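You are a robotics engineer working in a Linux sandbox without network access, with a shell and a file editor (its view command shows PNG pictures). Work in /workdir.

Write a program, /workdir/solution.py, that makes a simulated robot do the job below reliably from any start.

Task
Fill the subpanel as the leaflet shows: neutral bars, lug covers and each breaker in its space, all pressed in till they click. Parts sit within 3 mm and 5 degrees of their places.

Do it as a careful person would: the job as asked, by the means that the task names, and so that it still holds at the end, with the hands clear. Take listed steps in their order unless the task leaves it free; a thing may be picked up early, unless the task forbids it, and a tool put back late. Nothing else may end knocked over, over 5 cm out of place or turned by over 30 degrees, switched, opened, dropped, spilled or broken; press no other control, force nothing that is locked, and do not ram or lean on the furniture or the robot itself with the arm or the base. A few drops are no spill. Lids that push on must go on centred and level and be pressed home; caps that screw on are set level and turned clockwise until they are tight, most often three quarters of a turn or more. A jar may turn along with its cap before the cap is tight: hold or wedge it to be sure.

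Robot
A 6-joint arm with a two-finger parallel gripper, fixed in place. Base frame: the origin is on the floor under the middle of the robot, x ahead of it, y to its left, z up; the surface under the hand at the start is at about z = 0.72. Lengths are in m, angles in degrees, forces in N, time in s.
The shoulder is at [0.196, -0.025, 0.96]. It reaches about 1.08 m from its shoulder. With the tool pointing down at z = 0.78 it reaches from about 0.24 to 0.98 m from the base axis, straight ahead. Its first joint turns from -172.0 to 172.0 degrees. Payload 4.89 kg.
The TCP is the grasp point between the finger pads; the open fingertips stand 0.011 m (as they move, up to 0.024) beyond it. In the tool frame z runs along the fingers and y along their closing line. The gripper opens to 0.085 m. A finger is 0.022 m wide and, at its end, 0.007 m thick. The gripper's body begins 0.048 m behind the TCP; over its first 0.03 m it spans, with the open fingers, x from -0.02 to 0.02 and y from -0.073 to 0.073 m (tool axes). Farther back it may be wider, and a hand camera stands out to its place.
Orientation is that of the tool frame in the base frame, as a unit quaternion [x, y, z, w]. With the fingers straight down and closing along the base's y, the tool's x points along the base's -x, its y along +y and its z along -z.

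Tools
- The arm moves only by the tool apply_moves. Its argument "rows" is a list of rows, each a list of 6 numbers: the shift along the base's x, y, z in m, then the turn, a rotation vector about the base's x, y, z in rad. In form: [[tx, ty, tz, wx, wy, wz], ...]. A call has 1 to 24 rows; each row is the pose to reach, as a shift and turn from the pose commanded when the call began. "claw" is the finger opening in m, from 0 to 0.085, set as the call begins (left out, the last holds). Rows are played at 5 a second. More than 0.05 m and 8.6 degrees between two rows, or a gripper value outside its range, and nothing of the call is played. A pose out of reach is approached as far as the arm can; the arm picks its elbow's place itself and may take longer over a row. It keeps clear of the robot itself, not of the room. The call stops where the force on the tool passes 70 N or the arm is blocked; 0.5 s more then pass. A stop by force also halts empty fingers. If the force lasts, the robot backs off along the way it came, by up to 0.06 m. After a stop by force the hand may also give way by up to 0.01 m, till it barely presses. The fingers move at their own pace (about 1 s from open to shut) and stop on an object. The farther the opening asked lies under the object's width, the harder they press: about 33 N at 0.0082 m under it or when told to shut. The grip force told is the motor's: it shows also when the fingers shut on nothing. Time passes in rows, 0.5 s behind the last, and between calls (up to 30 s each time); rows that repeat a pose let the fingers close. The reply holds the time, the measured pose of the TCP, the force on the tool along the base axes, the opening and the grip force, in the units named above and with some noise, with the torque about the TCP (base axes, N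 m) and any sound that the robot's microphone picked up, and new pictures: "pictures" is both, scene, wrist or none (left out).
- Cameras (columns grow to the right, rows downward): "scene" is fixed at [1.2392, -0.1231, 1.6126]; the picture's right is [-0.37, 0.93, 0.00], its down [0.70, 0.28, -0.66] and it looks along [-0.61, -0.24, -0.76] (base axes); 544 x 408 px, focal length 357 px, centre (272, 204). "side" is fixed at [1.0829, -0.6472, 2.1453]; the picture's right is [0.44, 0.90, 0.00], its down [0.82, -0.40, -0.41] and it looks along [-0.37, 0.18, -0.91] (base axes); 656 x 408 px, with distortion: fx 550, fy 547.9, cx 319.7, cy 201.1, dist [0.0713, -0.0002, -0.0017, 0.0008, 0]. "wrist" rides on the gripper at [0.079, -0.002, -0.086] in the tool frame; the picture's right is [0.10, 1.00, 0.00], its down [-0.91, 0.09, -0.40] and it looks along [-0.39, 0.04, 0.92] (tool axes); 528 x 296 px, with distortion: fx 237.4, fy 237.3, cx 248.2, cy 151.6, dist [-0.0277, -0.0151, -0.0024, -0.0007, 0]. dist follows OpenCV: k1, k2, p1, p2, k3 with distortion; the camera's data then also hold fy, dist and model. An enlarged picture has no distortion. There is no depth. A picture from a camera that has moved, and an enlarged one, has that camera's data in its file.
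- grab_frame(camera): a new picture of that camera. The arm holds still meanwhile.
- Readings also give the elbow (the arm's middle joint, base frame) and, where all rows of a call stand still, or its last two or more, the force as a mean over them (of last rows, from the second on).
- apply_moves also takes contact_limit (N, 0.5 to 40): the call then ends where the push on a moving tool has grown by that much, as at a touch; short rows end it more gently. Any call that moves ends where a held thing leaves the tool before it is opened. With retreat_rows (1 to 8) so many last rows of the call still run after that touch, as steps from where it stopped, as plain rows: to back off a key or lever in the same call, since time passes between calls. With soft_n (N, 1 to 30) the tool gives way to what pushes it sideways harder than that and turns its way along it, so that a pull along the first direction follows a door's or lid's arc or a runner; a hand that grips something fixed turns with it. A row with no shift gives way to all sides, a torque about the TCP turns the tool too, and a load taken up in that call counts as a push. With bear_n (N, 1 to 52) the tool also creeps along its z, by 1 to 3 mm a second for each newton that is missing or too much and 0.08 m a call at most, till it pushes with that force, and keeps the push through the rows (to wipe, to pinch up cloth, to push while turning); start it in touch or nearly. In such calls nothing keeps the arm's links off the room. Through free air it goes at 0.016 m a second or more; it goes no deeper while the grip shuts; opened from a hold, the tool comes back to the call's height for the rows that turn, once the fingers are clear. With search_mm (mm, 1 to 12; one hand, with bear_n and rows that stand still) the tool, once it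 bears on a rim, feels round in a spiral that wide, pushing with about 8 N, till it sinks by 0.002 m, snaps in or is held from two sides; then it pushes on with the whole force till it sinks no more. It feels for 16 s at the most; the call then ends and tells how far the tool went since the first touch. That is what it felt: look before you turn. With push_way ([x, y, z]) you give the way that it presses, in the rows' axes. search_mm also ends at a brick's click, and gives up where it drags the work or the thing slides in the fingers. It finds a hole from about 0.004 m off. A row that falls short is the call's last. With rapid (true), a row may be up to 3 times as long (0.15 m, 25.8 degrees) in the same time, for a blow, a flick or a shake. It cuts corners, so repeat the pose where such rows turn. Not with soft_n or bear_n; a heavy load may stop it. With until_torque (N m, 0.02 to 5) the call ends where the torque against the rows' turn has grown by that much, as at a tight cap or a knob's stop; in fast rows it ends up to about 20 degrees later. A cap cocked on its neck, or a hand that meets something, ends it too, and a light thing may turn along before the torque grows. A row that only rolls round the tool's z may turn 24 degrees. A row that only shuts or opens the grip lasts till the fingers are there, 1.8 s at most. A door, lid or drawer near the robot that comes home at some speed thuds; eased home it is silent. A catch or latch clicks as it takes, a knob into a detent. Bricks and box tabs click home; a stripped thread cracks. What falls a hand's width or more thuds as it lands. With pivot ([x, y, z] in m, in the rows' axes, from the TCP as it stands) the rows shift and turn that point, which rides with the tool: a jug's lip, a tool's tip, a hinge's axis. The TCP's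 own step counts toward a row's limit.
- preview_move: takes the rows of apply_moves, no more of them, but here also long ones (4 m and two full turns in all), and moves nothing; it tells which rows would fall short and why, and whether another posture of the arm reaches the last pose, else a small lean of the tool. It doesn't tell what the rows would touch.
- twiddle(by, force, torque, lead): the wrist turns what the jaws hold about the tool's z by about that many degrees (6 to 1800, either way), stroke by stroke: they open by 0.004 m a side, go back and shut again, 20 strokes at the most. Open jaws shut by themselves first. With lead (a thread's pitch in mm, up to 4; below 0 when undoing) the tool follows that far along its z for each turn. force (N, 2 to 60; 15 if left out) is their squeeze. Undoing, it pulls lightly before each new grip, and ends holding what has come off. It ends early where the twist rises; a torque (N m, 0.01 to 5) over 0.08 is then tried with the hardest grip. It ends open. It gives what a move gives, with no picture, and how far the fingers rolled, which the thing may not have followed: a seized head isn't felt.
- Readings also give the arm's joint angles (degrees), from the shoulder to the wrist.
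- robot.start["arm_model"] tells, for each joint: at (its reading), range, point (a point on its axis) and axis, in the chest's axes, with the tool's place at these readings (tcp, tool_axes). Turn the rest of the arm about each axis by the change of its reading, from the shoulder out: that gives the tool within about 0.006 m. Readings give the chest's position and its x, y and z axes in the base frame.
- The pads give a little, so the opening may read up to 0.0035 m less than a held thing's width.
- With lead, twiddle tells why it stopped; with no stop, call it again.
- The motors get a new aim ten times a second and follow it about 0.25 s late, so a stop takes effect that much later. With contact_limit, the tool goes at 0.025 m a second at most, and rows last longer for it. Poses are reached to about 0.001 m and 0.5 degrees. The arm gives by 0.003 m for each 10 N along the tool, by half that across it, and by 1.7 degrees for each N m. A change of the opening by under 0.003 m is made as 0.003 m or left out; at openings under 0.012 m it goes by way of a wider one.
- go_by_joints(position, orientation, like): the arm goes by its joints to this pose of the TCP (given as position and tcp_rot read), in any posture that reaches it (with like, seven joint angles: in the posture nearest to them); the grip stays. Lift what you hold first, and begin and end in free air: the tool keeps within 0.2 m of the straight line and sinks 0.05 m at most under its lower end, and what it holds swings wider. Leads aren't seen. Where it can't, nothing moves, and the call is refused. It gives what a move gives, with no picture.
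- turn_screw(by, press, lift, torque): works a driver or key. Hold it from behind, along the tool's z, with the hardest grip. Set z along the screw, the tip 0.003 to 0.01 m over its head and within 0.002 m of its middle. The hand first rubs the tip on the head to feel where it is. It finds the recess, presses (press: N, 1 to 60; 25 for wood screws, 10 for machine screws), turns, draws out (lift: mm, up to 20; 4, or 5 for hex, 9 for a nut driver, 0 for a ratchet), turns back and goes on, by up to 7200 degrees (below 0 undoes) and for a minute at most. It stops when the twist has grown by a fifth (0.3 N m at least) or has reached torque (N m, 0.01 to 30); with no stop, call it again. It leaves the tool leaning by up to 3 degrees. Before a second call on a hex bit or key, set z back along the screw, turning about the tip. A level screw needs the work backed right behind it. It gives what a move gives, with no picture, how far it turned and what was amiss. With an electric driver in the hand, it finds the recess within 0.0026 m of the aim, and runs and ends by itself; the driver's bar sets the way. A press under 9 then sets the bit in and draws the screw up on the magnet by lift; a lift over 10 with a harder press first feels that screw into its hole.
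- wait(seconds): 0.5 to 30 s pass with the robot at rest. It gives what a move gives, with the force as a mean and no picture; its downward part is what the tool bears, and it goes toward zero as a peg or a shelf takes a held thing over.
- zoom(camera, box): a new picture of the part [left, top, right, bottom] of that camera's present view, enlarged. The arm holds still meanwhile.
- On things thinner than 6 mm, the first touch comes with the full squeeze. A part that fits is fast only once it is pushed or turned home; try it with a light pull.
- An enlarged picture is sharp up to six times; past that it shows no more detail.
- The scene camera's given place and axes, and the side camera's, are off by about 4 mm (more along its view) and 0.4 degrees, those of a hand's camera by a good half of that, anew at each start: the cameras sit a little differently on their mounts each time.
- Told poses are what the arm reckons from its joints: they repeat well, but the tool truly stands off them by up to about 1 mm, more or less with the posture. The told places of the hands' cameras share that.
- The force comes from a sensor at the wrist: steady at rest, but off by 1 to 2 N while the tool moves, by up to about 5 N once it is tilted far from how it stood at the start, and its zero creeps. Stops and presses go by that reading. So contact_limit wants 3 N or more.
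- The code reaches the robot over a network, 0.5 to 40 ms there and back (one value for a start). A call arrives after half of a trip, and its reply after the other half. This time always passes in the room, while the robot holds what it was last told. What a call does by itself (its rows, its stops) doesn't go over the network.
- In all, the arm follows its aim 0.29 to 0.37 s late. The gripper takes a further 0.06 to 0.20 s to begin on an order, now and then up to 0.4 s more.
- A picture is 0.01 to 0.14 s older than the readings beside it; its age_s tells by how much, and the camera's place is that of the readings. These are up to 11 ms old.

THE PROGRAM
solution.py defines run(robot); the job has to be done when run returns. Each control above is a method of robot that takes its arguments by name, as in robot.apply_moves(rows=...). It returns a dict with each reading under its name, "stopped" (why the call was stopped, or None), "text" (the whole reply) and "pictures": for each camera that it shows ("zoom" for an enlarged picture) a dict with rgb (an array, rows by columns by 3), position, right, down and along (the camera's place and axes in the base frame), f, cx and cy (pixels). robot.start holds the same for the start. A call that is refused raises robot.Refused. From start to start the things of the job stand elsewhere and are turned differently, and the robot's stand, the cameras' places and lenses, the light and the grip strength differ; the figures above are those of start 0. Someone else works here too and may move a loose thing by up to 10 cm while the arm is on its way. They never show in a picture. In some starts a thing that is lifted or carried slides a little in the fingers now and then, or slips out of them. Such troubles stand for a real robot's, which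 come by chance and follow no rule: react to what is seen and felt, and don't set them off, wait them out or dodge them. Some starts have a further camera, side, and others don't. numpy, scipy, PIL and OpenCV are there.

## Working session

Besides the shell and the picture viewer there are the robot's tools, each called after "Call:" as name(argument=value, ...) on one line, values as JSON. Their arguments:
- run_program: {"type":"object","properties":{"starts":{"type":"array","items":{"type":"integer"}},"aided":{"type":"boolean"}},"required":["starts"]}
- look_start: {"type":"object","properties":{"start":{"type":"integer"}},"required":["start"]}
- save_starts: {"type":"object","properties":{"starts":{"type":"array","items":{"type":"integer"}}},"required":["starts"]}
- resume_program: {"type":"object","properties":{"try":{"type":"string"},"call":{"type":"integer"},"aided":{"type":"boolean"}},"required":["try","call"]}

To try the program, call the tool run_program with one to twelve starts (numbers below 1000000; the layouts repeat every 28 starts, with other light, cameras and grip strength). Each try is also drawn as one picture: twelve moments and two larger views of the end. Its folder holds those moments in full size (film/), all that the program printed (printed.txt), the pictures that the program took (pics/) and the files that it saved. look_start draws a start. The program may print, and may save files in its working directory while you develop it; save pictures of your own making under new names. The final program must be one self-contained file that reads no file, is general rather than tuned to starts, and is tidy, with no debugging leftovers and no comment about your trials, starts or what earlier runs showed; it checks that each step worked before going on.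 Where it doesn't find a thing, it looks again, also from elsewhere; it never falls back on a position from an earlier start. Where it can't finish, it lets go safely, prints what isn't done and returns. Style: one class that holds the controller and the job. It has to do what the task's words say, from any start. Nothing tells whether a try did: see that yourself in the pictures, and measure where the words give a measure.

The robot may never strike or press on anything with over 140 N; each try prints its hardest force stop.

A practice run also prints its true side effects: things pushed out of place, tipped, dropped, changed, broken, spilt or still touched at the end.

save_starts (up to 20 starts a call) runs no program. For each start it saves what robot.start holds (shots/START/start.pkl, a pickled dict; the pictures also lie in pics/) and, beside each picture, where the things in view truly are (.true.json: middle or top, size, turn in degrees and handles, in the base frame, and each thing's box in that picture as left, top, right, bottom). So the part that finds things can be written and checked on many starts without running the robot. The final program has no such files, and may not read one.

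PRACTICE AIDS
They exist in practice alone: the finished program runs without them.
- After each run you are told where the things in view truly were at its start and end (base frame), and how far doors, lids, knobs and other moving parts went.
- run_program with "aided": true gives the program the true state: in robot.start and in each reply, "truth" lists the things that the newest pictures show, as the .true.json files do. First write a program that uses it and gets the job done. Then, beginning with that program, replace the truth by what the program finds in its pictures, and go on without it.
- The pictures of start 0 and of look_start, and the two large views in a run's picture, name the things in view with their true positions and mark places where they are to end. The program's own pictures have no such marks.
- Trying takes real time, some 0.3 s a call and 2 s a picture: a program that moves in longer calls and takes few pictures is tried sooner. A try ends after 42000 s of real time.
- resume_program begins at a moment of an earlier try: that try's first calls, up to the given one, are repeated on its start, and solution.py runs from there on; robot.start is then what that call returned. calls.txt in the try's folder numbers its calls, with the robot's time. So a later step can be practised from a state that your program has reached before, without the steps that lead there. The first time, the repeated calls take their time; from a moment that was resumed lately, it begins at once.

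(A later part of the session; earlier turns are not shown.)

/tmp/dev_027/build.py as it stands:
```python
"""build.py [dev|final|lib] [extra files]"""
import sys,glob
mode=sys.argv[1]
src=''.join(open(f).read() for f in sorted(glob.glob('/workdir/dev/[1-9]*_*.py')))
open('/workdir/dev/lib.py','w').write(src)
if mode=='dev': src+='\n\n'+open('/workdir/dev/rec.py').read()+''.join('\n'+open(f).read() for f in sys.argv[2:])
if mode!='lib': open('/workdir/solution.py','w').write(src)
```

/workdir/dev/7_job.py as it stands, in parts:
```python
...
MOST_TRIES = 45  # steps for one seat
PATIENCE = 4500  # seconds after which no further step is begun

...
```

```bash
cd /workdir && python3 tools/lg.py 033_start1013 0 999 | sed 's/ snap//; s/fit drag white//' | cut -c1-110 | head -70
```

```text
0/0 DRAG wh6 [-420 -159 12] by [4 70] spot [12 -12 47] foot 7 lean 30 gap 12
4/1 fit approach white sup 0.80 p0.89 n115 (-0.0 0.1 0.0|0.5 0.0 -0.0) w6.5 true [0.5 0.6 1.3]
7/1 at [-399.3 -138.9 47.8] F [4 -0 6]
8/2  sup 0.84 p0.91 n91 (0.8 0.5 -0.6|2.0 -0.2 0.3) w6.5 true [1.1 0.3 0.8]
9/2 at [-399.1 -134.9 47.9] F [2 -1 5]
10/3  sup 0.85 p0.94 n91 (0.6 0.5 -1.0|0.5 -0.1 0.1) w6.5 true [1.1 -0.4 1 ]
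11/3 at [-398.7 -131.6 47.7] F [2 -1 7]
12/4  sup 0.84 p0.90 n88 (0.4 0.0 -1.4|0.5 -0.2 -0.0) w6.5 true [1.6 0.3 1 ]
13/4 at [-398.6 -127.5 47.7] F [3 -1 7]
14/5  sup 0.87 p0.91 n85 (0.9 0.0 -1.2|0.3 -0.3 0.1) w6.5 true [1 0 0.9]
15/5 at [-398.1 -124.4 47.6] F [4 -3 6]
16/6  sup 0.89 p0.93 n82 (0.8 -0.1 -1.4|0.4 -0.0 0.2) w6.5 true [1.2 0.2 0.7]
17/6 at [-398.1 -121 48 ] F [3 -1 7]
18/7  sup 0.87 p0.94 n81 (0.6 -0.1 -1.0|0.7 0.1 -0.0) w6.5 true [1 0.4 1 ]
19/7 at [-397.9 -117.9 47.8] F [3 -2 5]
20/8  sup 0.86 p0.92 n80 (0.7 0.0 -1.2|0.4 0.1 0.1) w6.5 true [1.1 0.4 1.1]
21/8 at [-397.2 -113.8 47.8] F [3 -2 5]
22/9  sup 0.86 p0.91 n78 (0.9 -0.2 -1.9|0.3 0.3 -0.2) w6.5 true [0.9 0.2 1.3]
23/9 at [-397.3 -110.5 48 ] F [2 -1 5]
24/10  sup 0.80 p0.93 n92 (1.5 -0.2 -1.2|0.2 -0.2 -0.1) w6.5 true [0.2 0.7 0.5]
25/10 at [-397 -106.9 47.8] F [3 -2 7]
26/11  sup 0.81 p0.93 n91 (1.7 -0.5 -1.2|0.3 -0.2 -0.0) w6.5 true [0.1 0.6 -0.2]
27/11 at [-396.6 -103.5 47.8] F [3 -2 6]
28/12  sup 0.88 p0.94 n78 (1.0 -0.2 -2.7|-0.3 0.5 0.1) w6.5 true [0.7 0.7 0.8]
29/12 at [-396.8 -99.9 47.8] F [4 -2 6]
30/13  sup 0.87 p0.91 n77 (1.0 -0.0 -2.3|0.7 0.3 -0.0) w6.5 true [0.9 0.2 1.1]
31/13 at [-396.3 -96.5 48 ] F [3 -2 6]
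32/14  sup 0.83 p0.90 n82 (1.1 0.8 -3.5|0.4 0.3 0.1) w6.5 true [0.7 -0 0.7]
33/14 dragged to [-419 -118 11]
52/25 inspect 4 parts of 4 wh^0@-41,-11
52/25 search 4 parts of 4 wh^0@-41,-11
52/25 PICK white up 0 [-418 -117 12] lean 15 w42+20 gap 12
56/26 fit approach white sup 0.68 p0.97 n199 (-0.0 0.1 0.5|0.2 -0.0 -0.0) w61.6 true [0.4 0.2 -0.3]
60/27 fit measure_grip white sup 0.73 p0.94 n105 (0.8 0.3 0.0|-0.1 0.6 -0.0) w41.5 true [-0.6 -0.1 0.6]
60/27 DOWN up 2 [-505 137 -14] lean 74 gap 24
63/28 fit measure_grip white sup 0.80 p0.91 n105 (0.9 -0.1 -0.0|0.0 0.8 0.0) w41.5 true [-0.8 0.2 -1 ]
```

```bash
cd /workdir && sed -i 's/^PATIENCE = 4500/PATIENCE = 7200/' dev/7_job.py && python3 dev/build.py dev dev/x_full.py && rm -rf /tmp/dev_033 && cp -r dev /tmp/dev_033
```

```text
(no output)
```

Call:
run_program(starts=[1038,1041,1054,1058,1060,1061,1049,1050,1052,1056], aided=true)

```text
start 1038: the simulator could not run this start; take another

start 1041: the program ran to its end; ended at 1557 s after 870 calls; force stops 0; side effects: none; picture: runs/034_start1041/film.png
truly, at the start (base frame, m): neutral bar middle [0.239, -0.563, 0.743], turned 112.0 degrees; neutral bar middle [0.62, -0.137, 0.746], turned -11.0 degrees; yellow lug cover middle [0.201, -0.645, 0.749], turned 10.0 degrees; yellow lug cover middle [0.703, 0.008, 0.741], turned 98.0 degrees; orange double breaker middle [0.681, -0.208, 0.77], turned -131.0 degrees; red breaker middle [0.414, -0.673, 0.77], turned -131.0 degrees; red breaker middle [0.243, -0.707, 0.77], turned 49.0 degrees; white breaker middle [0.346, -0.83, 0.75], turned -108.0 degrees; blue breaker middle [0.376, -0.716, 0.77], turned -131.0 degrees; blue breaker middle [0.726, -0.157, 0.77], turned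 -131.0 degrees; red breaker middle [0.79, -0.245, 0.77], turned -131.0 degrees; blue breaker middle [0.752, -0.288, 0.77], turned -131.0 degrees; white breaker middle [0.605, -0.024, 0.745], turned 139.0 degrees; red breaker middle [0.763, -0.114, 0.77], turned 50.0 degrees; blue breaker middle [0.281, -0.664, 0.77], turned 49.0 degrees; green double breaker middle [0.326, -0.612, 0.77], turned -131.0 degrees
truly, at the end (base frame, m): neutral bar middle [0.626, -0.404, 0.788], turned 49.0 degrees; neutral bar middle [0.513, -0.532, 0.788], turned -131.0 degrees; yellow lug cover middle [0.353, -0.455, 0.787], turned 49.0 degrees; yellow lug cover middle [0.4, -0.402, 0.787], turned 139.0 degrees; orange double breaker middle [0.408, -0.52, 0.791], turned 49.0 degrees; red breaker middle [0.432, -0.492, 0.791], turned 49.0 degrees; red breaker middle [0.448, -0.474, 0.791], turned 49.0 degrees; white breaker middle [0.543, -0.365, 0.791], turned 49.0 degrees; blue breaker middle [0.48, -0.438, 0.791], turned 49.0 degrees; blue breaker middle [0.527, -0.384, 0.791], turned 49.0 degrees; red breaker middle [0.559, -0.347, 0.791], turned 49.0 degrees; blue breaker middle [0.495, -0.42, 0.791], turned 49.0 degrees; white breaker middle [0.464, -0.456, 0.791], turned 49.0 degrees; red breaker middle [0.511, -0.401, 0.791], turned 49.0 degrees; blue breaker middle [0.575, -0.329, 0.791], turned 49.0 degrees; green double breaker middle [0.599, -0.302, 0.791], turned 49.0 degrees
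16 clicked

start 1054: the program ran to its end; ended at 989 s after 615 calls; force stops 0; side effects: none; picture: runs/034_start1054/film.png
truly, at the start (base frame, m): neutral bar middle [0.212, -0.658, 0.736], turned -142.0 degrees; neutral bar middle [0.657, -0.153, 0.738], turned -61.0 degrees; yellow lug cover middle [0.158, -0.646, 0.741], turned -80.0 degrees; yellow lug cover middle [0.694, -0.086, 0.741], turned -20.0 degrees; orange double breaker middle [0.713, -0.256, 0.763], turned 44.0 degrees; red breaker middle [0.78, -0.342, 0.763], turned -136.0 degrees; red breaker middle [0.366, -0.748, 0.763], turned -136.0 degrees; white breaker middle [0.231, -0.728, 0.763], turned 44.0 degrees; blue breaker middle [0.324, -0.788, 0.763], turned -136.0 degrees; blue breaker middle [0.273, -0.687, 0.763], turned 44.0 degrees; red breaker middle [0.821, -0.301, 0.763], turned -136.0 degrees; blue breaker middle [0.804, -0.167, 0.763], turned 44.0 degrees; white breaker middle [0.407, -0.707, 0.763], turned 44.0 degrees; red breaker middle [0.862, -0.261, 0.763], turned -136.0 degrees; blue breaker middle [0.763, -0.207, 0.763], turned -136.0 degrees; green double breaker middle [0.322, -0.639, 0.763], turned 44.0 degrees
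truly, at the end (base frame, m): neutral bar middle [0.642, -0.45, 0.781], turned -136.0 degrees; neutral bar middle [0.518, -0.572, 0.781], turned -135.0 degrees; yellow lug cover middle [0.362, -0.482, 0.78], turned -45.0 degrees; yellow lug cover middle [0.414, -0.431, 0.78], turned -46.0 degrees; orange double breaker middle [0.413, -0.55, 0.784], turned 45.0 degrees; red breaker middle [0.457, -0.508, 0.784], turned 45.0 degrees; red breaker middle [0.439, -0.525, 0.784], turned 44.0 degrees; white breaker middle [0.562, -0.405, 0.784], turned 45.0 degrees; blue breaker middle [0.597, -0.37, 0.784], turned 45.0 degrees; blue breaker middle [0.492, -0.473, 0.784], turned 44.0 degrees; red breaker middle [0.527, -0.439, 0.784], turned 44.0 degrees; blue breaker middle [0.544, -0.422, 0.784], turned 44.0 degrees; white breaker middle [0.474, -0.491, 0.784], turned 44.0 degrees; red breaker middle [0.579, -0.388, 0.784], turned 44.0 degrees; blue breaker middle [0.509, -0.456, 0.784], turned 44.0 degrees; green double breaker middle [0.623, -0.344, 0.785], turned 44.0 degrees
16 clicked

start 1058: the program ran to its end; ended at 1320 s after 786 calls; force stops 0; side effects: none; picture: runs/034_start1058/film.png
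truly, at the start (base frame, m): neutral bar middle [0.16, -0.624, 0.747], turned 109.0 degrees; neutral bar middle [0.642, -0.162, 0.75], turned 92.0 degrees; yellow lug cover middle [0.254, -0.824, 0.752], turned 95.0 degrees; yellow lug cover middle [0.633, -0.035, 0.739], turned 9.0 degrees; orange double breaker middle [0.297, -0.652, 0.774], turned -135.0 degrees; red breaker middle [0.342, -0.764, 0.774], turned -135.0 degrees; red breaker middle [0.3, -0.806, 0.774], turned -135.0 degrees; white breaker middle [0.247, -0.702, 0.774], turned -135.0 degrees; blue breaker middle [0.749, -0.208, 0.774], turned 45.0 degrees; blue breaker middle [0.204, -0.744, 0.774], turned -135.0 degrees; red breaker middle [0.809, -0.305, 0.774], turned -135.0 degrees; blue breaker middle [0.767, -0.347, 0.774], turned -135.0 degrees; white breaker middle [0.852, -0.263, 0.774], turned -135.0 degrees; red breaker middle [0.791, -0.167, 0.774], turned -135.0 degrees; blue breaker middle [0.385, -0.722, 0.774], turned 45.0 degrees; green double breaker middle [0.698, -0.258, 0.774], turned 45.0 degrees
truly, at the end (base frame, m): neutral bar middle [0.626, -0.458, 0.793], turned 45.0 degrees; neutral bar middle [0.498, -0.583, 0.793], turned 44.0 degrees; yellow lug cover middle [0.391, -0.439, 0.792], turned -46.0 degrees; yellow lug cover middle [0.338, -0.491, 0.792], turned -46.0 degrees; orange double breaker middle [0.39, -0.562, 0.796], turned 45.0 degrees; red breaker middle [0.417, -0.535, 0.796], turned 45.0 degrees; red breaker middle [0.561, -0.394, 0.796], turned 45.0 degrees; white breaker middle [0.453, -0.5, 0.796], turned 44.0 degrees; blue breaker middle [0.525, -0.429, 0.796], turned 45.0 degrees; blue breaker middle [0.579, -0.376, 0.796], turned 45.0 degrees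; red breaker middle [0.435, -0.517, 0.796], turned 45.0 degrees; blue breaker middle [0.489, -0.465, 0.796], turned 45.0 degrees; white breaker middle [0.543, -0.411, 0.796], turned 45.0 degrees; red breaker middle [0.507, -0.447, 0.796], turned 44.0 degrees; blue breaker middle [0.471, -0.482, 0.796], turned 45.0 degrees; green double breaker middle [0.606, -0.35, 0.796], turned 45.0 degrees
16 clicked

start 1060: the program ran to its end; ended at 1375 s after 744 calls; force stops 0; side effects: none; picture: runs/034_start1060/film.png
truly, at the start (base frame, m): neutral bar middle [0.196, -0.68, 0.749], turned 48.0 degrees; neutral bar middle [0.599, -0.234, 0.749], turned -43.0 degrees; yellow lug cover middle [0.164, -0.645, 0.754], turned -87.0 degrees; yellow lug cover middle [0.705, -0.042, 0.74], turned 131.0 degrees; orange double breaker middle [0.666, -0.328, 0.777], turned -137.0 degrees; red breaker middle [0.205, -0.755, 0.777], turned -137.0 degrees; red breaker middle [0.298, -0.82, 0.777], turned 43.0 degrees; white breaker middle [0.341, -0.78, 0.777], turned -137.0 degrees; blue breaker middle [0.818, -0.338, 0.777], turned 43.0 degrees; blue breaker middle [0.087, -0.782, 0.752], turned -137.0 degrees; red breaker middle [0.732, -0.418, 0.777], turned -137.0 degrees; blue breaker middle [0.255, -0.86, 0.777], turned 43.0 degrees; white breaker middle [0.775, -0.378, 0.777], turned 43.0 degrees; red breaker middle [0.761, -0.24, 0.777], turned -137.0 degrees; blue breaker middle [0.718, -0.28, 0.777], turned -137.0 degrees; green double breaker middle [0.257, -0.707, 0.777], turned -137.0 degrees
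truly, at the end (base frame, m): neutral bar middle [0.588, -0.524, 0.795], turned 43.0 degrees; neutral bar middle [0.458, -0.645, 0.795], turned 43.0 degrees; yellow lug cover middle [0.301, -0.548, 0.794], turned -47.0 degrees; yellow lug cover middle [0.356, -0.498, 0.794], turned 133.0 degrees; orange double breaker middle [0.352, -0.62, 0.798], turned 43.0 degrees; red breaker middle [0.379, -0.595, 0.799], turned 43.0 degrees; red breaker middle [0.526, -0.459, 0.799], turned 43.0 degrees; white breaker middle [0.416, -0.56, 0.798], turned 43.0 degrees; blue breaker middle [0.452, -0.527, 0.799], turned 43.0 degrees; blue breaker middle [0.489, -0.493, 0.798], turned 42.0 degrees; red breaker middle [0.397, -0.578, 0.798], turned 43.0 degrees; blue breaker middle [0.544, -0.442, 0.799], turned 43.0 degrees; white breaker middle [0.507, -0.476, 0.798], turned 43.0 degrees; red breaker middle [0.47, -0.51, 0.799], turned 43.0 degrees; blue breaker middle [0.434, -0.544, 0.799], turned 43.0 degrees; green double breaker middle [0.572, -0.416, 0.799], turned 43.0 degrees
16 clicked

start 1061: the program ran to its end; ended at 1479 s after 835 calls; force stops 0; side effects: none; picture: runs/034_start1061/film.png
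truly, at the start (base frame, m): neutral bar middle [0.377, -0.576, 0.743], turned -32.0 degrees; neutral bar middle [0.763, -0.137, 0.743], turned 169.0 degrees; yellow lug cover middle [0.312, -0.693, 0.746], turned -15.0 degrees; yellow lug cover middle [0.681, -0.065, 0.733], turned -176.0 degrees; orange double breaker middle [0.469, -0.635, 0.768], turned -130.0 degrees; red breaker middle [0.897, -0.292, 0.768], turned 50.0 degrees; red breaker middle [0.866, -0.158, 0.768], turned 50.0 degrees; white breaker middle [0.477, -0.835, 0.747], turned -130.0 degrees; blue breaker middle [0.456, -0.767, 0.768], turned 149.0 degrees; blue breaker middle [0.387, -0.733, 0.768], turned -130.0 degrees; red breaker middle [0.934, -0.247, 0.768], turned -130.0 degrees; blue breaker middle [0.972, -0.202, 0.768], turned -130.0 degrees; white breaker middle [0.561, -0.695, 0.768], turned 50.0 degrees; red breaker middle [0.801, -0.036, 0.747], turned -93.0 degrees; blue breaker middle [0.424, -0.689, 0.768], turned 50.0 degrees; green double breaker middle [0.821, -0.212, 0.768], turned -130.0 degrees
truly, at the end (base frame, m): neutral bar middle [0.658, -0.548, 0.786], turned -130.0 degrees; neutral bar middle [0.77, -0.414, 0.786], turned -130.0 degrees; yellow lug cover middle [0.492, -0.473, 0.785], turned 50.0 degrees; yellow lug cover middle [0.539, -0.417, 0.785], turned -130.0 degrees; orange double breaker middle [0.55, -0.537, 0.789], turned 50.0 degrees; red breaker middle [0.653, -0.414, 0.79], turned 50.0 degrees; red breaker middle [0.574, -0.509, 0.789], turned 50.0 degrees; white breaker middle [0.685, -0.377, 0.79], turned 50.0 degrees; blue breaker middle [0.716, -0.339, 0.789], turned 50.0 degrees; blue breaker middle [0.638, -0.433, 0.789], turned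 50.0 degrees; red breaker middle [0.7, -0.358, 0.79], turned 50.0 degrees; blue breaker middle [0.669, -0.395, 0.789], turned 50.0 degrees; white breaker middle [0.606, -0.471, 0.789], turned 50.0 degrees; red breaker middle [0.59, -0.49, 0.789], turned 50.0 degrees; blue breaker middle [0.621, -0.452, 0.79], turned 50.0 degrees; green double breaker middle [0.74, -0.31, 0.79], turned 50.0 degrees
16 clicked

start 1049: the program ran to its end; ended at 1270 s after 679 calls; force stops 0; side effects: none; picture: runs/034_start1049/film.png
truly, at the start (base frame, m): neutral bar middle [0.229, -0.588, 0.734], turned -55.0 degrees; neutral bar middle [0.6, -0.13, 0.734], turned -21.0 degrees; yellow lug cover middle [0.186, -0.676, 0.736], turned 55.0 degrees; yellow lug cover middle [0.514, -0.078, 0.724], turned -37.0 degrees; orange double breaker middle [0.671, -0.199, 0.758], turned -130.0 degrees; red breaker middle [0.427, -0.678, 0.758], turned -128.0 degrees; red breaker middle [0.293, -0.675, 0.758], turned -128.0 degrees; white breaker middle [0.322, -0.833, 0.732], turned -128.0 degrees; blue breaker middle [0.782, -0.231, 0.758], turned -128.0 degrees; blue breaker middle [0.135, -0.651, 0.737], turned -152.0 degrees; red breaker middle [0.713, -0.146, 0.758], turned -128.0 degrees; blue breaker middle [0.738, -0.269, 0.758], turned -128.0 degrees; white breaker middle [0.818, -0.186, 0.758], turned -128.0 degrees; red breaker middle [0.687, -0.012, 0.737], turned 49.0 degrees; blue breaker middle [0.391, -0.723, 0.758], turned -128.0 degrees; green double breaker middle [0.335, -0.621, 0.758], turned 52.0 degrees
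truly, at the end (base frame, m): neutral bar middle [0.625, -0.398, 0.776], turned -129.0 degrees; neutral bar middle [0.518, -0.532, 0.776], turned -128.0 degrees; yellow lug cover middle [0.355, -0.463, 0.774], turned 51.0 degrees; yellow lug cover middle [0.399, -0.407, 0.774], turned 141.0 degrees; orange double breaker middle [0.413, -0.524, 0.779], turned 52.0 degrees; red breaker middle [0.435, -0.496, 0.779], turned 52.0 degrees; red breaker middle [0.45, -0.477, 0.779], turned 52.0 degrees; white breaker middle [0.541, -0.364, 0.779], turned 51.0 degrees; blue breaker middle [0.526, -0.382, 0.779], turned 51.0 degrees; blue breaker middle [0.571, -0.325, 0.78], turned 52.0 degrees; red breaker middle [0.51, -0.401, 0.779], turned 51.0 degrees; blue breaker middle [0.496, -0.42, 0.779], turned 51.0 degrees; white breaker middle [0.465, -0.458, 0.779], turned 51.0 degrees; red breaker middle [0.555, -0.345, 0.78], turned 51.0 degrees; blue breaker middle [0.48, -0.439, 0.779], turned 51.0 degrees; green double breaker middle [0.593, -0.297, 0.779], turned 51.0 degrees
16 clicked

start 1050: the program ran to its end; ended at 1368 s after 794 calls; force stops 3, the hardest at 79 N; side effects: none; picture: runs/034_start1050/film.png
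truly, at the start (base frame, m): neutral bar middle [0.187, -0.657, 0.745], turned -120.0 degrees; neutral bar middle [0.678, -0.299, 0.748], turned -135.0 degrees; yellow lug cover middle [0.119, -0.717, 0.75], turned 162.0 degrees; yellow lug cover middle [0.637, -0.291, 0.75], turned 76.0 degrees; orange double breaker middle [0.304, -0.737, 0.771], turned -142.0 degrees; red breaker middle [0.377, -0.811, 0.771], turned -142.0 degrees; red breaker middle [0.68, -0.347, 0.771], turned -41.0 degrees; white breaker middle [0.207, -0.812, 0.771], turned 38.0 degrees; blue breaker middle [0.333, -0.845, 0.771], turned -142.0 degrees; blue breaker middle [0.816, -0.468, 0.771], turned -142.0 degrees; red breaker middle [0.289, -0.88, 0.771], turned 38.0 degrees; blue breaker middle [0.251, -0.778, 0.771], turned 38.0 degrees; white breaker middle [0.751, -0.179, 0.746], turned 41.0 degrees; red breaker middle [0.815, -0.337, 0.771], turned -142.0 degrees; blue breaker middle [0.773, -0.502, 0.771], turned 38.0 degrees; green double breaker middle [0.718, -0.413, 0.771], turned -142.0 degrees
truly, at the end (base frame, m): neutral bar middle [0.629, -0.591, 0.789], turned -142.0 degrees; neutral bar middle [0.497, -0.694, 0.789], turned 38.0 degrees; yellow lug cover middle [0.358, -0.591, 0.787], turned -143.0 degrees; yellow lug cover middle [0.413, -0.548, 0.787], turned 38.0 degrees; orange double breaker middle [0.399, -0.662, 0.791], turned 38.0 degrees; red breaker middle [0.52, -0.568, 0.791], turned 38.0 degrees; red breaker middle [0.427, -0.641, 0.791], turned 38.0 degrees; white breaker middle [0.464, -0.612, 0.791], turned 38.0 degrees; blue breaker middle [0.594, -0.51, 0.792], turned 38.0 degrees; blue breaker middle [0.539, -0.554, 0.792], turned 38.0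 degrees; red breaker middle [0.576, -0.524, 0.791], turned 38.0 degrees; blue breaker middle [0.483, -0.597, 0.791], turned 38.0 degrees; white breaker middle [0.557, -0.539, 0.791], turned 38.0 degrees; red breaker middle [0.446, -0.626, 0.791], turned 38.0 degrees; blue breaker middle [0.502, -0.582, 0.791], turned 38.0 degrees; green double breaker middle [0.623, -0.488, 0.791], turned 38.0 degrees
16 clicked

start 1052: the program ran to its end; ended at 1229 s after 690 calls; force stops 0; side effects: none; picture: runs/034_start1052/film.png
truly, at the start (base frame, m): neutral bar middle [0.283, -0.607, 0.736], turned 80.0 degrees; neutral bar middle [0.711, -0.267, 0.733], turned 84.0 degrees; yellow lug cover middle [0.169, -0.681, 0.738], turned -33.0 degrees; yellow lug cover middle [0.731, -0.188, 0.738], turned -65.0 degrees; orange double breaker middle [0.759, -0.355, 0.759], turned 40.0 degrees; red breaker middle [0.901, -0.371, 0.759], turned 40.0 degrees; red breaker middle [0.816, -0.442, 0.759], turned 40.0 degrees; white breaker middle [0.349, -0.835, 0.759], turned -140.0 degrees; blue breaker middle [0.275, -0.884, 0.732], turned -140.0 degrees; blue breaker middle [0.203, -0.732, 0.739], turned -140.0 degrees; red breaker middle [0.859, -0.406, 0.759], turned -140.0 degrees; blue breaker middle [0.852, -0.276, 0.759], turned -140.0 degrees; white breaker middle [0.81, -0.312, 0.759], turned -140.0 degrees; red breaker middle [0.307, -0.735, 0.759], turned 40.0 degrees; blue breaker middle [0.434, -0.763, 0.759], turned 40.0 degrees; green double breaker middle [0.358, -0.692, 0.759], turned 40.0 degrees
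truly, at the end (base frame, m): neutral bar middle [0.55, -0.642, 0.777], turned 40.0 degrees; neutral bar middle [0.677, -0.535, 0.777], turned 40.0 degrees; yellow lug cover middle [0.407, -0.545, 0.775], turned -50.0 degrees; yellow lug cover middle [0.46, -0.5, 0.775], turned -50.0 degrees; orange double breaker middle [0.451, -0.614, 0.78], turned 40.0 degrees; red breaker middle [0.621, -0.471, 0.78], turned 40.0 degrees; red breaker middle [0.496, -0.577, 0.78], turned 40.0 degrees; white breaker middle [0.603, -0.487, 0.78], turned 40.0 degrees; blue breaker middle [0.639, -0.456, 0.78], turned 40.0 degrees; blue breaker middle [0.585, -0.501, 0.781], turned 40.0 degrees; red breaker middle [0.567, -0.516, 0.78], turned 40.0 degrees; blue breaker middle [0.549, -0.532, 0.78], turned 40.0 degrees; white breaker middle [0.514, -0.562, 0.78], turned 40.0 degrees; red breaker middle [0.478, -0.592, 0.78], turned 40.0 degrees; blue breaker middle [0.531, -0.547, 0.78], turned 40.0 degrees; green double breaker middle [0.666, -0.433, 0.78], turned 40.0 degrees
16 clicked

start 1056: the program ran to its end; ended at 1069 s after 630 calls; force stops 0; side effects: none; picture: runs/034_start1056/film.png
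truly, at the start (base frame, m): neutral bar middle [0.17, -0.596, 0.739], turned -137.0 degrees; neutral bar middle [0.597, -0.171, 0.739], turned -2.0 degrees; yellow lug cover middle [0.087, -0.655, 0.741], turned -173.0 degrees; yellow lug cover middle [0.756, -0.064, 0.728], turned -35.0 degrees; orange double breaker middle [0.667, -0.269, 0.764], turned 43.0 degrees; red breaker middle [0.206, -0.706, 0.764], turned -137.0 degrees; red breaker middle [0.162, -0.747, 0.764], turned 43.0 degrees; white breaker middle [0.209, -0.828, 0.742], turned -132.0 degrees; blue breaker middle [0.301, -0.77, 0.764], turned -137.0 degrees; blue breaker middle [0.344, -0.729, 0.764], turned 43.0 degrees; red breaker middle [0.778, -0.318, 0.764], turned -137.0 degrees; blue breaker middle [0.735, -0.359, 0.764], turned -137.0 degrees; white breaker middle [0.821, -0.277, 0.764], turned -137.0 degrees; red breaker middle [0.662, -0.016, 0.737], turned 133.0 degrees; blue breaker middle [0.719, -0.22, 0.764], turned -137.0 degrees; green double breaker middle [0.258, -0.657, 0.764], turned 43.0 degrees
truly, at the end (base frame, m): neutral bar middle [0.461, -0.592, 0.783], turned -136.0 degrees; neutral bar middle [0.591, -0.468, 0.783], turned 43.0 degrees; yellow lug cover middle [0.302, -0.496, 0.781], turned -137.0 degrees; yellow lug cover middle [0.356, -0.444, 0.781], turned 44.0 degrees; orange double breaker middle [0.353, -0.568, 0.786], turned 43.0 degrees; red breaker middle [0.38, -0.542, 0.787], turned 43.0 degrees; red breaker middle [0.399, -0.524, 0.786], turned 44.0 degrees; white breaker middle [0.509, -0.42, 0.786], turned 44.0 degrees; blue breaker middle [0.546, -0.386, 0.786], turned 43.0 degrees; blue breaker middle [0.435, -0.49, 0.786], turned 43.0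 degrees; red breaker middle [0.472, -0.455, 0.787], turned 44.0 degrees; blue breaker middle [0.454, -0.472, 0.787], turned 44.0 degrees; white breaker middle [0.417, -0.507, 0.787], turned 44.0 degrees; red breaker middle [0.527, -0.403, 0.787], turned 43.0 degrees; blue breaker middle [0.49, -0.438, 0.787], turned 43.0 degrees; green double breaker middle [0.574, -0.359, 0.786], turned 44.0 degrees
16 clicked
```

```bash
cd /workdir && ls && ls dev tools && ls runs 2>/dev/null | tail -20
```

```text
dev
pics
runs
shots
solution.py
start0
tools
view
dev:
1_geom.py
2_shapes.py
3_vision.py
4_parts.py
5_arm.py
6_grips.py
7_job.py
8_job.py
9_job.py
base0.py
build.py
lib.py
rec.py
x_bars.py
x_chaos.py
x_drag.py
x_drag2.py
x_full.py
x_leaf.py
x_probe.py
x_state.py
x_steps.py
x_survey.py

tools:
coarse.pkl
cs.py
dv.py
ed.py
embed.py
geo.py
gt.pkl
gt.py
lay.py
lg.py
lines.py
lv.py
m_panel.py
m_parts.py
meas.py
mock.py
mont.py
panel0.pkl
pv.py
replay.py
sheets.pkl
slips.py
t_alias.py
t_cal.py
t_cmp.py
t_det.py
t_elbow.py
t_far.py
t_fit.py
t_hits.py
t_holes.py
t_mem.py
t_miss.py
t_paint.py
t_plan.py
t_search.py
t_sheets.py
t_tint.py
tints.pkl
truth.py
027_start1017
027_start1018
027_start1019
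027_start1020
028_start1013
028_start1016
029_start1013
030_start1013
031_start1013
032_start1013
033_start1013
034_start1041
034_start1049
034_start1050
034_start1052
034_start1054
034_start1056
034_start1058
034_start1060
034_start1061
```

```bash
cd /workdir && cat dev/build.py && cat tools/lg.py && wc -l dev/[0-9]*.py
```

```text
"""build.py [dev|final|lib] [extra files]"""
import sys,glob
mode=sys.argv[1]
src=''.join(open(f).read() for f in sorted(glob.glob('/workdir/dev/[1-9]*_*.py')))
open('/workdir/dev/lib.py','w').write(src)
if mode=='dev': src+='\n\n'+open('/workdir/dev/rec.py').read()+''.join('\n'+open(f).read() for f in sys.argv[2:])
if mode!='lib': open('/workdir/solution.py','w').write(src)
"""lg.py run.. : unusual events;  lg.py run c0 c1 : all lines of these calls"""
import sys,re
def short(l):
    l=re.sub(r'^\[\d+s c(\d+) v(\d+)\]',r'\1/\2',l.strip()); l=re.sub(r'np.int64|array|[\'"]|,(?= )|\.(?=[ \]])','',l); l=re.sub(r'\[ +','[',re.sub(' +',' ',l))
    l=l.replace('stopped in row','row').replace('; the commanded pose is now the measured one','').replace(' _c]',']').replace('the force on the tool passed its limit at','FORCE').replace('out of reach approached as far as the arm can:','REACH').replace('the held thing left the tool','SLIP')
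    return re.sub(r'\(the readings are from af[^\[\]]*','',l)[:150]
def brief(l):
    l=short(l).split(' ',1)[1]
    l=re.sub(r' \[(\S+) (\S+) \S+\]',lambda m:'@%d,%d'%(float(m[1])/10,float(m[2])/10),l)
    l=re.sub(r'PICK (\w\w)\w*',r'\1',l); l=re.sub(r' lean [012]\b| gap (30|2\d)|\+20','',l)
    return l.replace(' up ','^').replace(' lean ','L').replace(' gap ','g').replace(' w','w').replace('DOWN','>').replace('SEAT','>S')
def quiet(s): return re.sub(r'(^| )\w\w\^2@-?\d+,-?\d+w\d+(\+12)?>S(?= |$)','.',s.replace(' >','>'))
if __name__=='__main__':
  if len(sys.argv)>2 and sys.argv[2].isdigit():
    for l in open(f'/workdir/runs/{sys.argv[1]}/log.txt'):
        m=re.match(r'\[\d+s c(\d+)',l)
        if m and int(sys.argv[2])<=int(m[1])<=int(sys.argv[3]): print(short(l))
  else:
    for run in sys.argv[1:]:
        seen={}; out=[]; run=run.rstrip('/').split('/')[-1]
        for l in open(f'/workdir/runs/{run}/log.txt'):
            if not l.strip() or re.search(r'  at |  fit |  seat |clicked True|\] inspect|! \[.(stopped|heard: thud.,)|\^\^|~~|LEFT \[\]|bbccorrwbbrbwrbg|ERR chaos',l): continue
            if re.search('PICK|DOWN|SEAT|DRAG',l): out.append(brief(l)); continue
            k=re.sub(r'[-\d.\s]','',l)[:45]; seen[k]=seen.get(k,0)+1
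            if seen[k]<=3: out.append('{%s}'%re.sub(r'(parts of \d+).*',r'\1',short(l)).replace(' parts of ','/'))
        print(run,quiet(' '.join(out))[:2200],{k[3:25]:n for k,n in seen.items() if n>3} or '')
   117 dev/1_geom.py
   144 dev/2_shapes.py
   286 dev/3_vision.py
   372 dev/4_parts.py
   155 dev/5_arm.py
   108 dev/6_grips.py
   313 dev/7_job.py
   346 dev/8_job.py
   342 dev/9_job.py
  2183 total
```

```bash
cd /workdir && python3 tools/lg.py 034_start1041 034_start1049 034_start1050 034_start1052 034_start1054 034_start1056 034_start1058 034_start1060 034_start1061
```

```text
034_start1041 {123/76 survey 16/16}. {151/82 -> clicked False} {151/82 PRESS HOME bar} {167/82 -> True True} ba^1@-28,9L30w17>^3@-51,9L60 ba^3@-50,10L30w11>^2@-50,9L60. {224/94 -> clicked False} {224/94 PRESS HOME bar} {241/94 -> True True} co^2@-37,7L15w26+12>SL15 co^2@44,12L26w26+12>S. {302/108 ERR row 11: SLIP; the commanded pose is now the measured on [<lambda> insert carry travel] [-29 -0 148]} {321/119 search 12/12}... wh^0@35,17L32w72+13>^0@44,20L30 wh^0@45,23L30w72+13>^2@45,23L60.... {530/163 ERR row 12: SLIP; the commanded pose is now the measured on [<lambda> insert carry travel] [16 0 159]} {549/174 search 6/6} re^3@5,0L22w42+6>^2@45,23L74.. DRAGwh6@-42,-15 by [5 70] spot@1,-2 foot -3L30g12 {663/210 dragged to [-420 -91 13]} {686/225 search 4/4} wh^0@-42,-9L15w42g14>^2@-50,18L74.. {738/236 ERR row 15: SLIP; the commanded pose is now the measured on [<lambda> insert carry travel] [257 -0 168]} {757/247 search 3/3} re^3@34,7L44w72+13>^2@45,23L45... {870/276 END 1856.8639113903046 t 1557.0} 
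034_start1049 {131/81 survey 16/16} ba^2@-30,10w11 {137/82 ERR the fingers did not close on the part [<lambda> pick] [-310 104 34]} {156/93 search 16/16}. {183/99 -> clicked False} {183/99 PRESS HOME bar} {199/99 -> True True} ba^1@-27,10L15w17+6>^0@-29,25L75 ba^0@-29,24L60w11>SL30 co^2@-40,8L15w26>SL15 co^3@26,19L45w22+12>^3@28,24L45 co^3@29,24L60w26>SL31........ wh^0@-44,-12L28w40g18>^0@-34,27L30 wh^0@-33,24L45w72+13>^2@-50,6L45. re^0@42,10L45w72+13>^2@46,23L43. bl^0@-41,13L30w72+13>^2@-50,13L60.. {679/215 END 1440.4203503131866 t 1269.8} 
034_start1050 {114/71 survey 16/16}. {145/77 -> clicked False} {145/77 PRESS HOME bar} {164/77 -> True True} ba^4@-30,13L15w17>^3@-30,24L75 ba^3@-30,23L60w11g13>SL30 {209/86 -> clicked False} {209/86 PRESS HOME bar} {227/86 -> True True} co^2@-39,12L15w25 co^2@-39,12L15w25>SL15 {261/96 -> clicked False} {261/96 PRESS HOME cover} {277/96 -> True True} co^2@27,14L16w25 co^2@27,14L15w25>SL15 {313/106 PRESS HOME cover}..... bl^2@25,-10w41g12>S re^2@-25,-10L15w23+6g19>^2@-46,22L15. bl^2@30,-10L15w23>^2@47,7L15. wh^0@43,16L19w71+14>^0@50,24 wh^0@50,27L30w71+14>^2@46,22L60 wh^2@46,22w41g13>S re^2@-36,-10L15w23g18>^2@-46,22L15. bl^2@-30,-10L15w23>^2@-46,22L15.. {794/204 END 1846.893700838089 t 1368.5} {'v]>clickedFalse': 4, 'v]>TrueTrue': 4}
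034_start1052 {116/75 survey 16/16} ba^2@-26,11L15w11>SL15 ba^1@28,9L15w17>^3@37,24L75 ba^3@37,23L45w11>^2@45,22L45. {203/93 -> clicked False} {203/93 PRESS HOME bar} {219/93 -> True True}. {245/99 -> clicked False} {245/99 PRESS HOME cover} {261/99 -> True True} co^2@34,14w25g17>S {287/105 -> clicked False} {287/105 PRESS HOME cover} {300/105 -> True True}.. re^2@24,-10w41g14>S... re^2@30,-10L15w23+6>^2@45,22L15. bl^0@-40,6L15w70+6>^2@-45,22L74. wh^2@-36,-10L15w23>^2@-45,22L15. re^2@36,-10L15w23>^2@45,22L15. bl^0@-44,-9L12w38g15>^0@-45,25L16 bl^0@-45,22L45w70+15>^2@-45,22L45.. {690/203 END 1480.920974969864 t 1228.6} 
034_start1054 {101/65 survey 16/16}. DRAG ba6@-36,6 by [40 0] spot@0,0 foot 7 {152/83 dragged to [-327 64 5]} {172/96 search 15/15} ba^1@-32,6w17+6>^0@-32,25L90 ba^0@-32,24L60w12g17>SL30. {237/111 -> clicked False} {237/111 PRESS HOME cover} {251/111 -> True True}. {276/117 -> clicked False} {276/117 PRESS HOME cover} {288/117 -> True True}............ {615/197 END 1273.3448250293732 t 989.3} 
034_start1056 {109/67 survey 16/16}. {138/73 -> clicked False} {138/73 PRESS HOME bar} {157/73 -> True True}. co^2@-40,11L15w27>SL15 {209/85 -> clicked False} {209/85 PRESS HOME cover} {222/85 -> True True} co^3@48,8L60w27>SL30 {256/91 -> clicked False} {256/91 PRESS HOME cover} {268/91 -> True True}........ wh^0@-43,-9L30w44g17>^2@-51,3L60. re^0@45,18L44w76+6>^2@47,24L61. bl^2@-32,-11w44 {553/158 ERR row 9: SLIP [<lambda> pick slide] [-331 -112 143]} {566/166 search 2/2}.. {630/186 END 1306.2464654445648 t 1068.6} 
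034_start1058 {121/74 survey 16/16}. ba^1@-35,11L30w18>^3@-29,24L60 {153/82 ERR row 6: SLIP [<lambda> set_down carry travel] [-362 111 118]} {183/100 search 15/15} ba^1@-37,9L15w18+12>^3@29,25L75 ba^3@29,24L60w12>SL30 co^1@39,20L15w27>^1@47,25L15 co^1@47,24L60w27>SL30 DRAG co85@-43,-9 by [-11 39] spot@0,0 foot 13L7 {290/130 dragged to [-442 -54 11]} {311/143 search 13/13}.......... re^2@-38,-11L15w25>^2@-51,0L15.. {676/214 ERR row 16: SLIP; the commanded pose is now the measured on [<lambda> insert carry travel] [-336 0 160]} {701/231 search 2/2}.. {786/252 END 1670.4450080394745 t 1319.8} 
034_start1060 {117/69 survey 16/16} ba^1@29,11L30w18+12>^0@47,27L60 ba^0@48,27L75w12>SL15 DRAG ba6@-30,6 by [-39 9] spot@0,0 foot 7 {184/89 dragged to [-341 68 6]} {205/102 search 15/15} ba^1@-34,6L30w18+6>^3@-27,23L60 ba^3@-28,23L60w12>SL30 co^2@-30,10L15w27>SL15 co^5@50,18L45w27>^0@47,25L46 co^0@47,24L60w27>SL30....... {472/164 ERR row 5: SLIP [<lambda> insert carry travel] [220 0 172]} {492/175 search 6/6} re^3@32,0L45w75+6>^2@47,24L45 re^2@47,24w43 {528/190 search 6/6}. bl^0@-45,6L59w75+10g14>^2@-51,9L45.. re^2@-32,-11L15w24+12>^2@-51,7L14 {626/214 ERR row 2: SLIP [<lambda> set_down obstructed <genexpr> slide] [-510 72 112]} {641/224 search 3/3} re^2@-53,4w43g13>S bl^2@-38,-11L15w24>^2@-51,7L15.. {744/253 END 1521.0839161872864 t 1375.4} 
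034_start1061 {115/73 survey 16/16}... co^3@29,20L15w26g19>^3@46,25L15 co^3@46,24L45w26>^2@46,24L45 co^2@46,24L15w26>SL15.. re^0@39,12L30w74+11g15>^2@50,19L59. wh^2@-26,-10w43g12>S.. re^2@26,-10L15w24+12>^2@50,7L15. bl^2@37,-10L30w24g15>^2@47,23L30 bl^2@47,23w43g13>S DRAGwh85@-42,-13 by [-45 54] spot@1,-1 foot 8L20g16 {510/166 dragged to [-433 -123 12]} {529/177 search 4/4} DRAGwh85@-44,-12 by [-19 108] spot@1,-2 foot 8L20g19 {544/182 dragged to [-452 -121 9]} {563/193 search 4/4} DRAGwh85@-45,-12 by [-12 69] spot@1,-2 foot 9L20 {574/196 dragged to [-454 -119 10]} {593/207 search 4/4} DRAGwh85@-45,-11 by [-12 69] spot@1,-2 foot 9L11g19 DRAGwh6@-45,-11 by [-12 69] spot@1,-2 foot 14L30 wh^0@-46,-10L34w40+6>^0@-47,20L30 wh^0@-47,23L30w74+11>^2@-47,23L60. re^2@32,-10L15w24>^2@47,23L15 re^2@47,23w43g12>S bl^2@-38,-7L15w74+11>^2@-47,23L14.. {835/283 END 1686.0478661060333 t 1479.4} {'v]draggedto[]': 5, 'v]searchpartsofwh^@,': 5}
```

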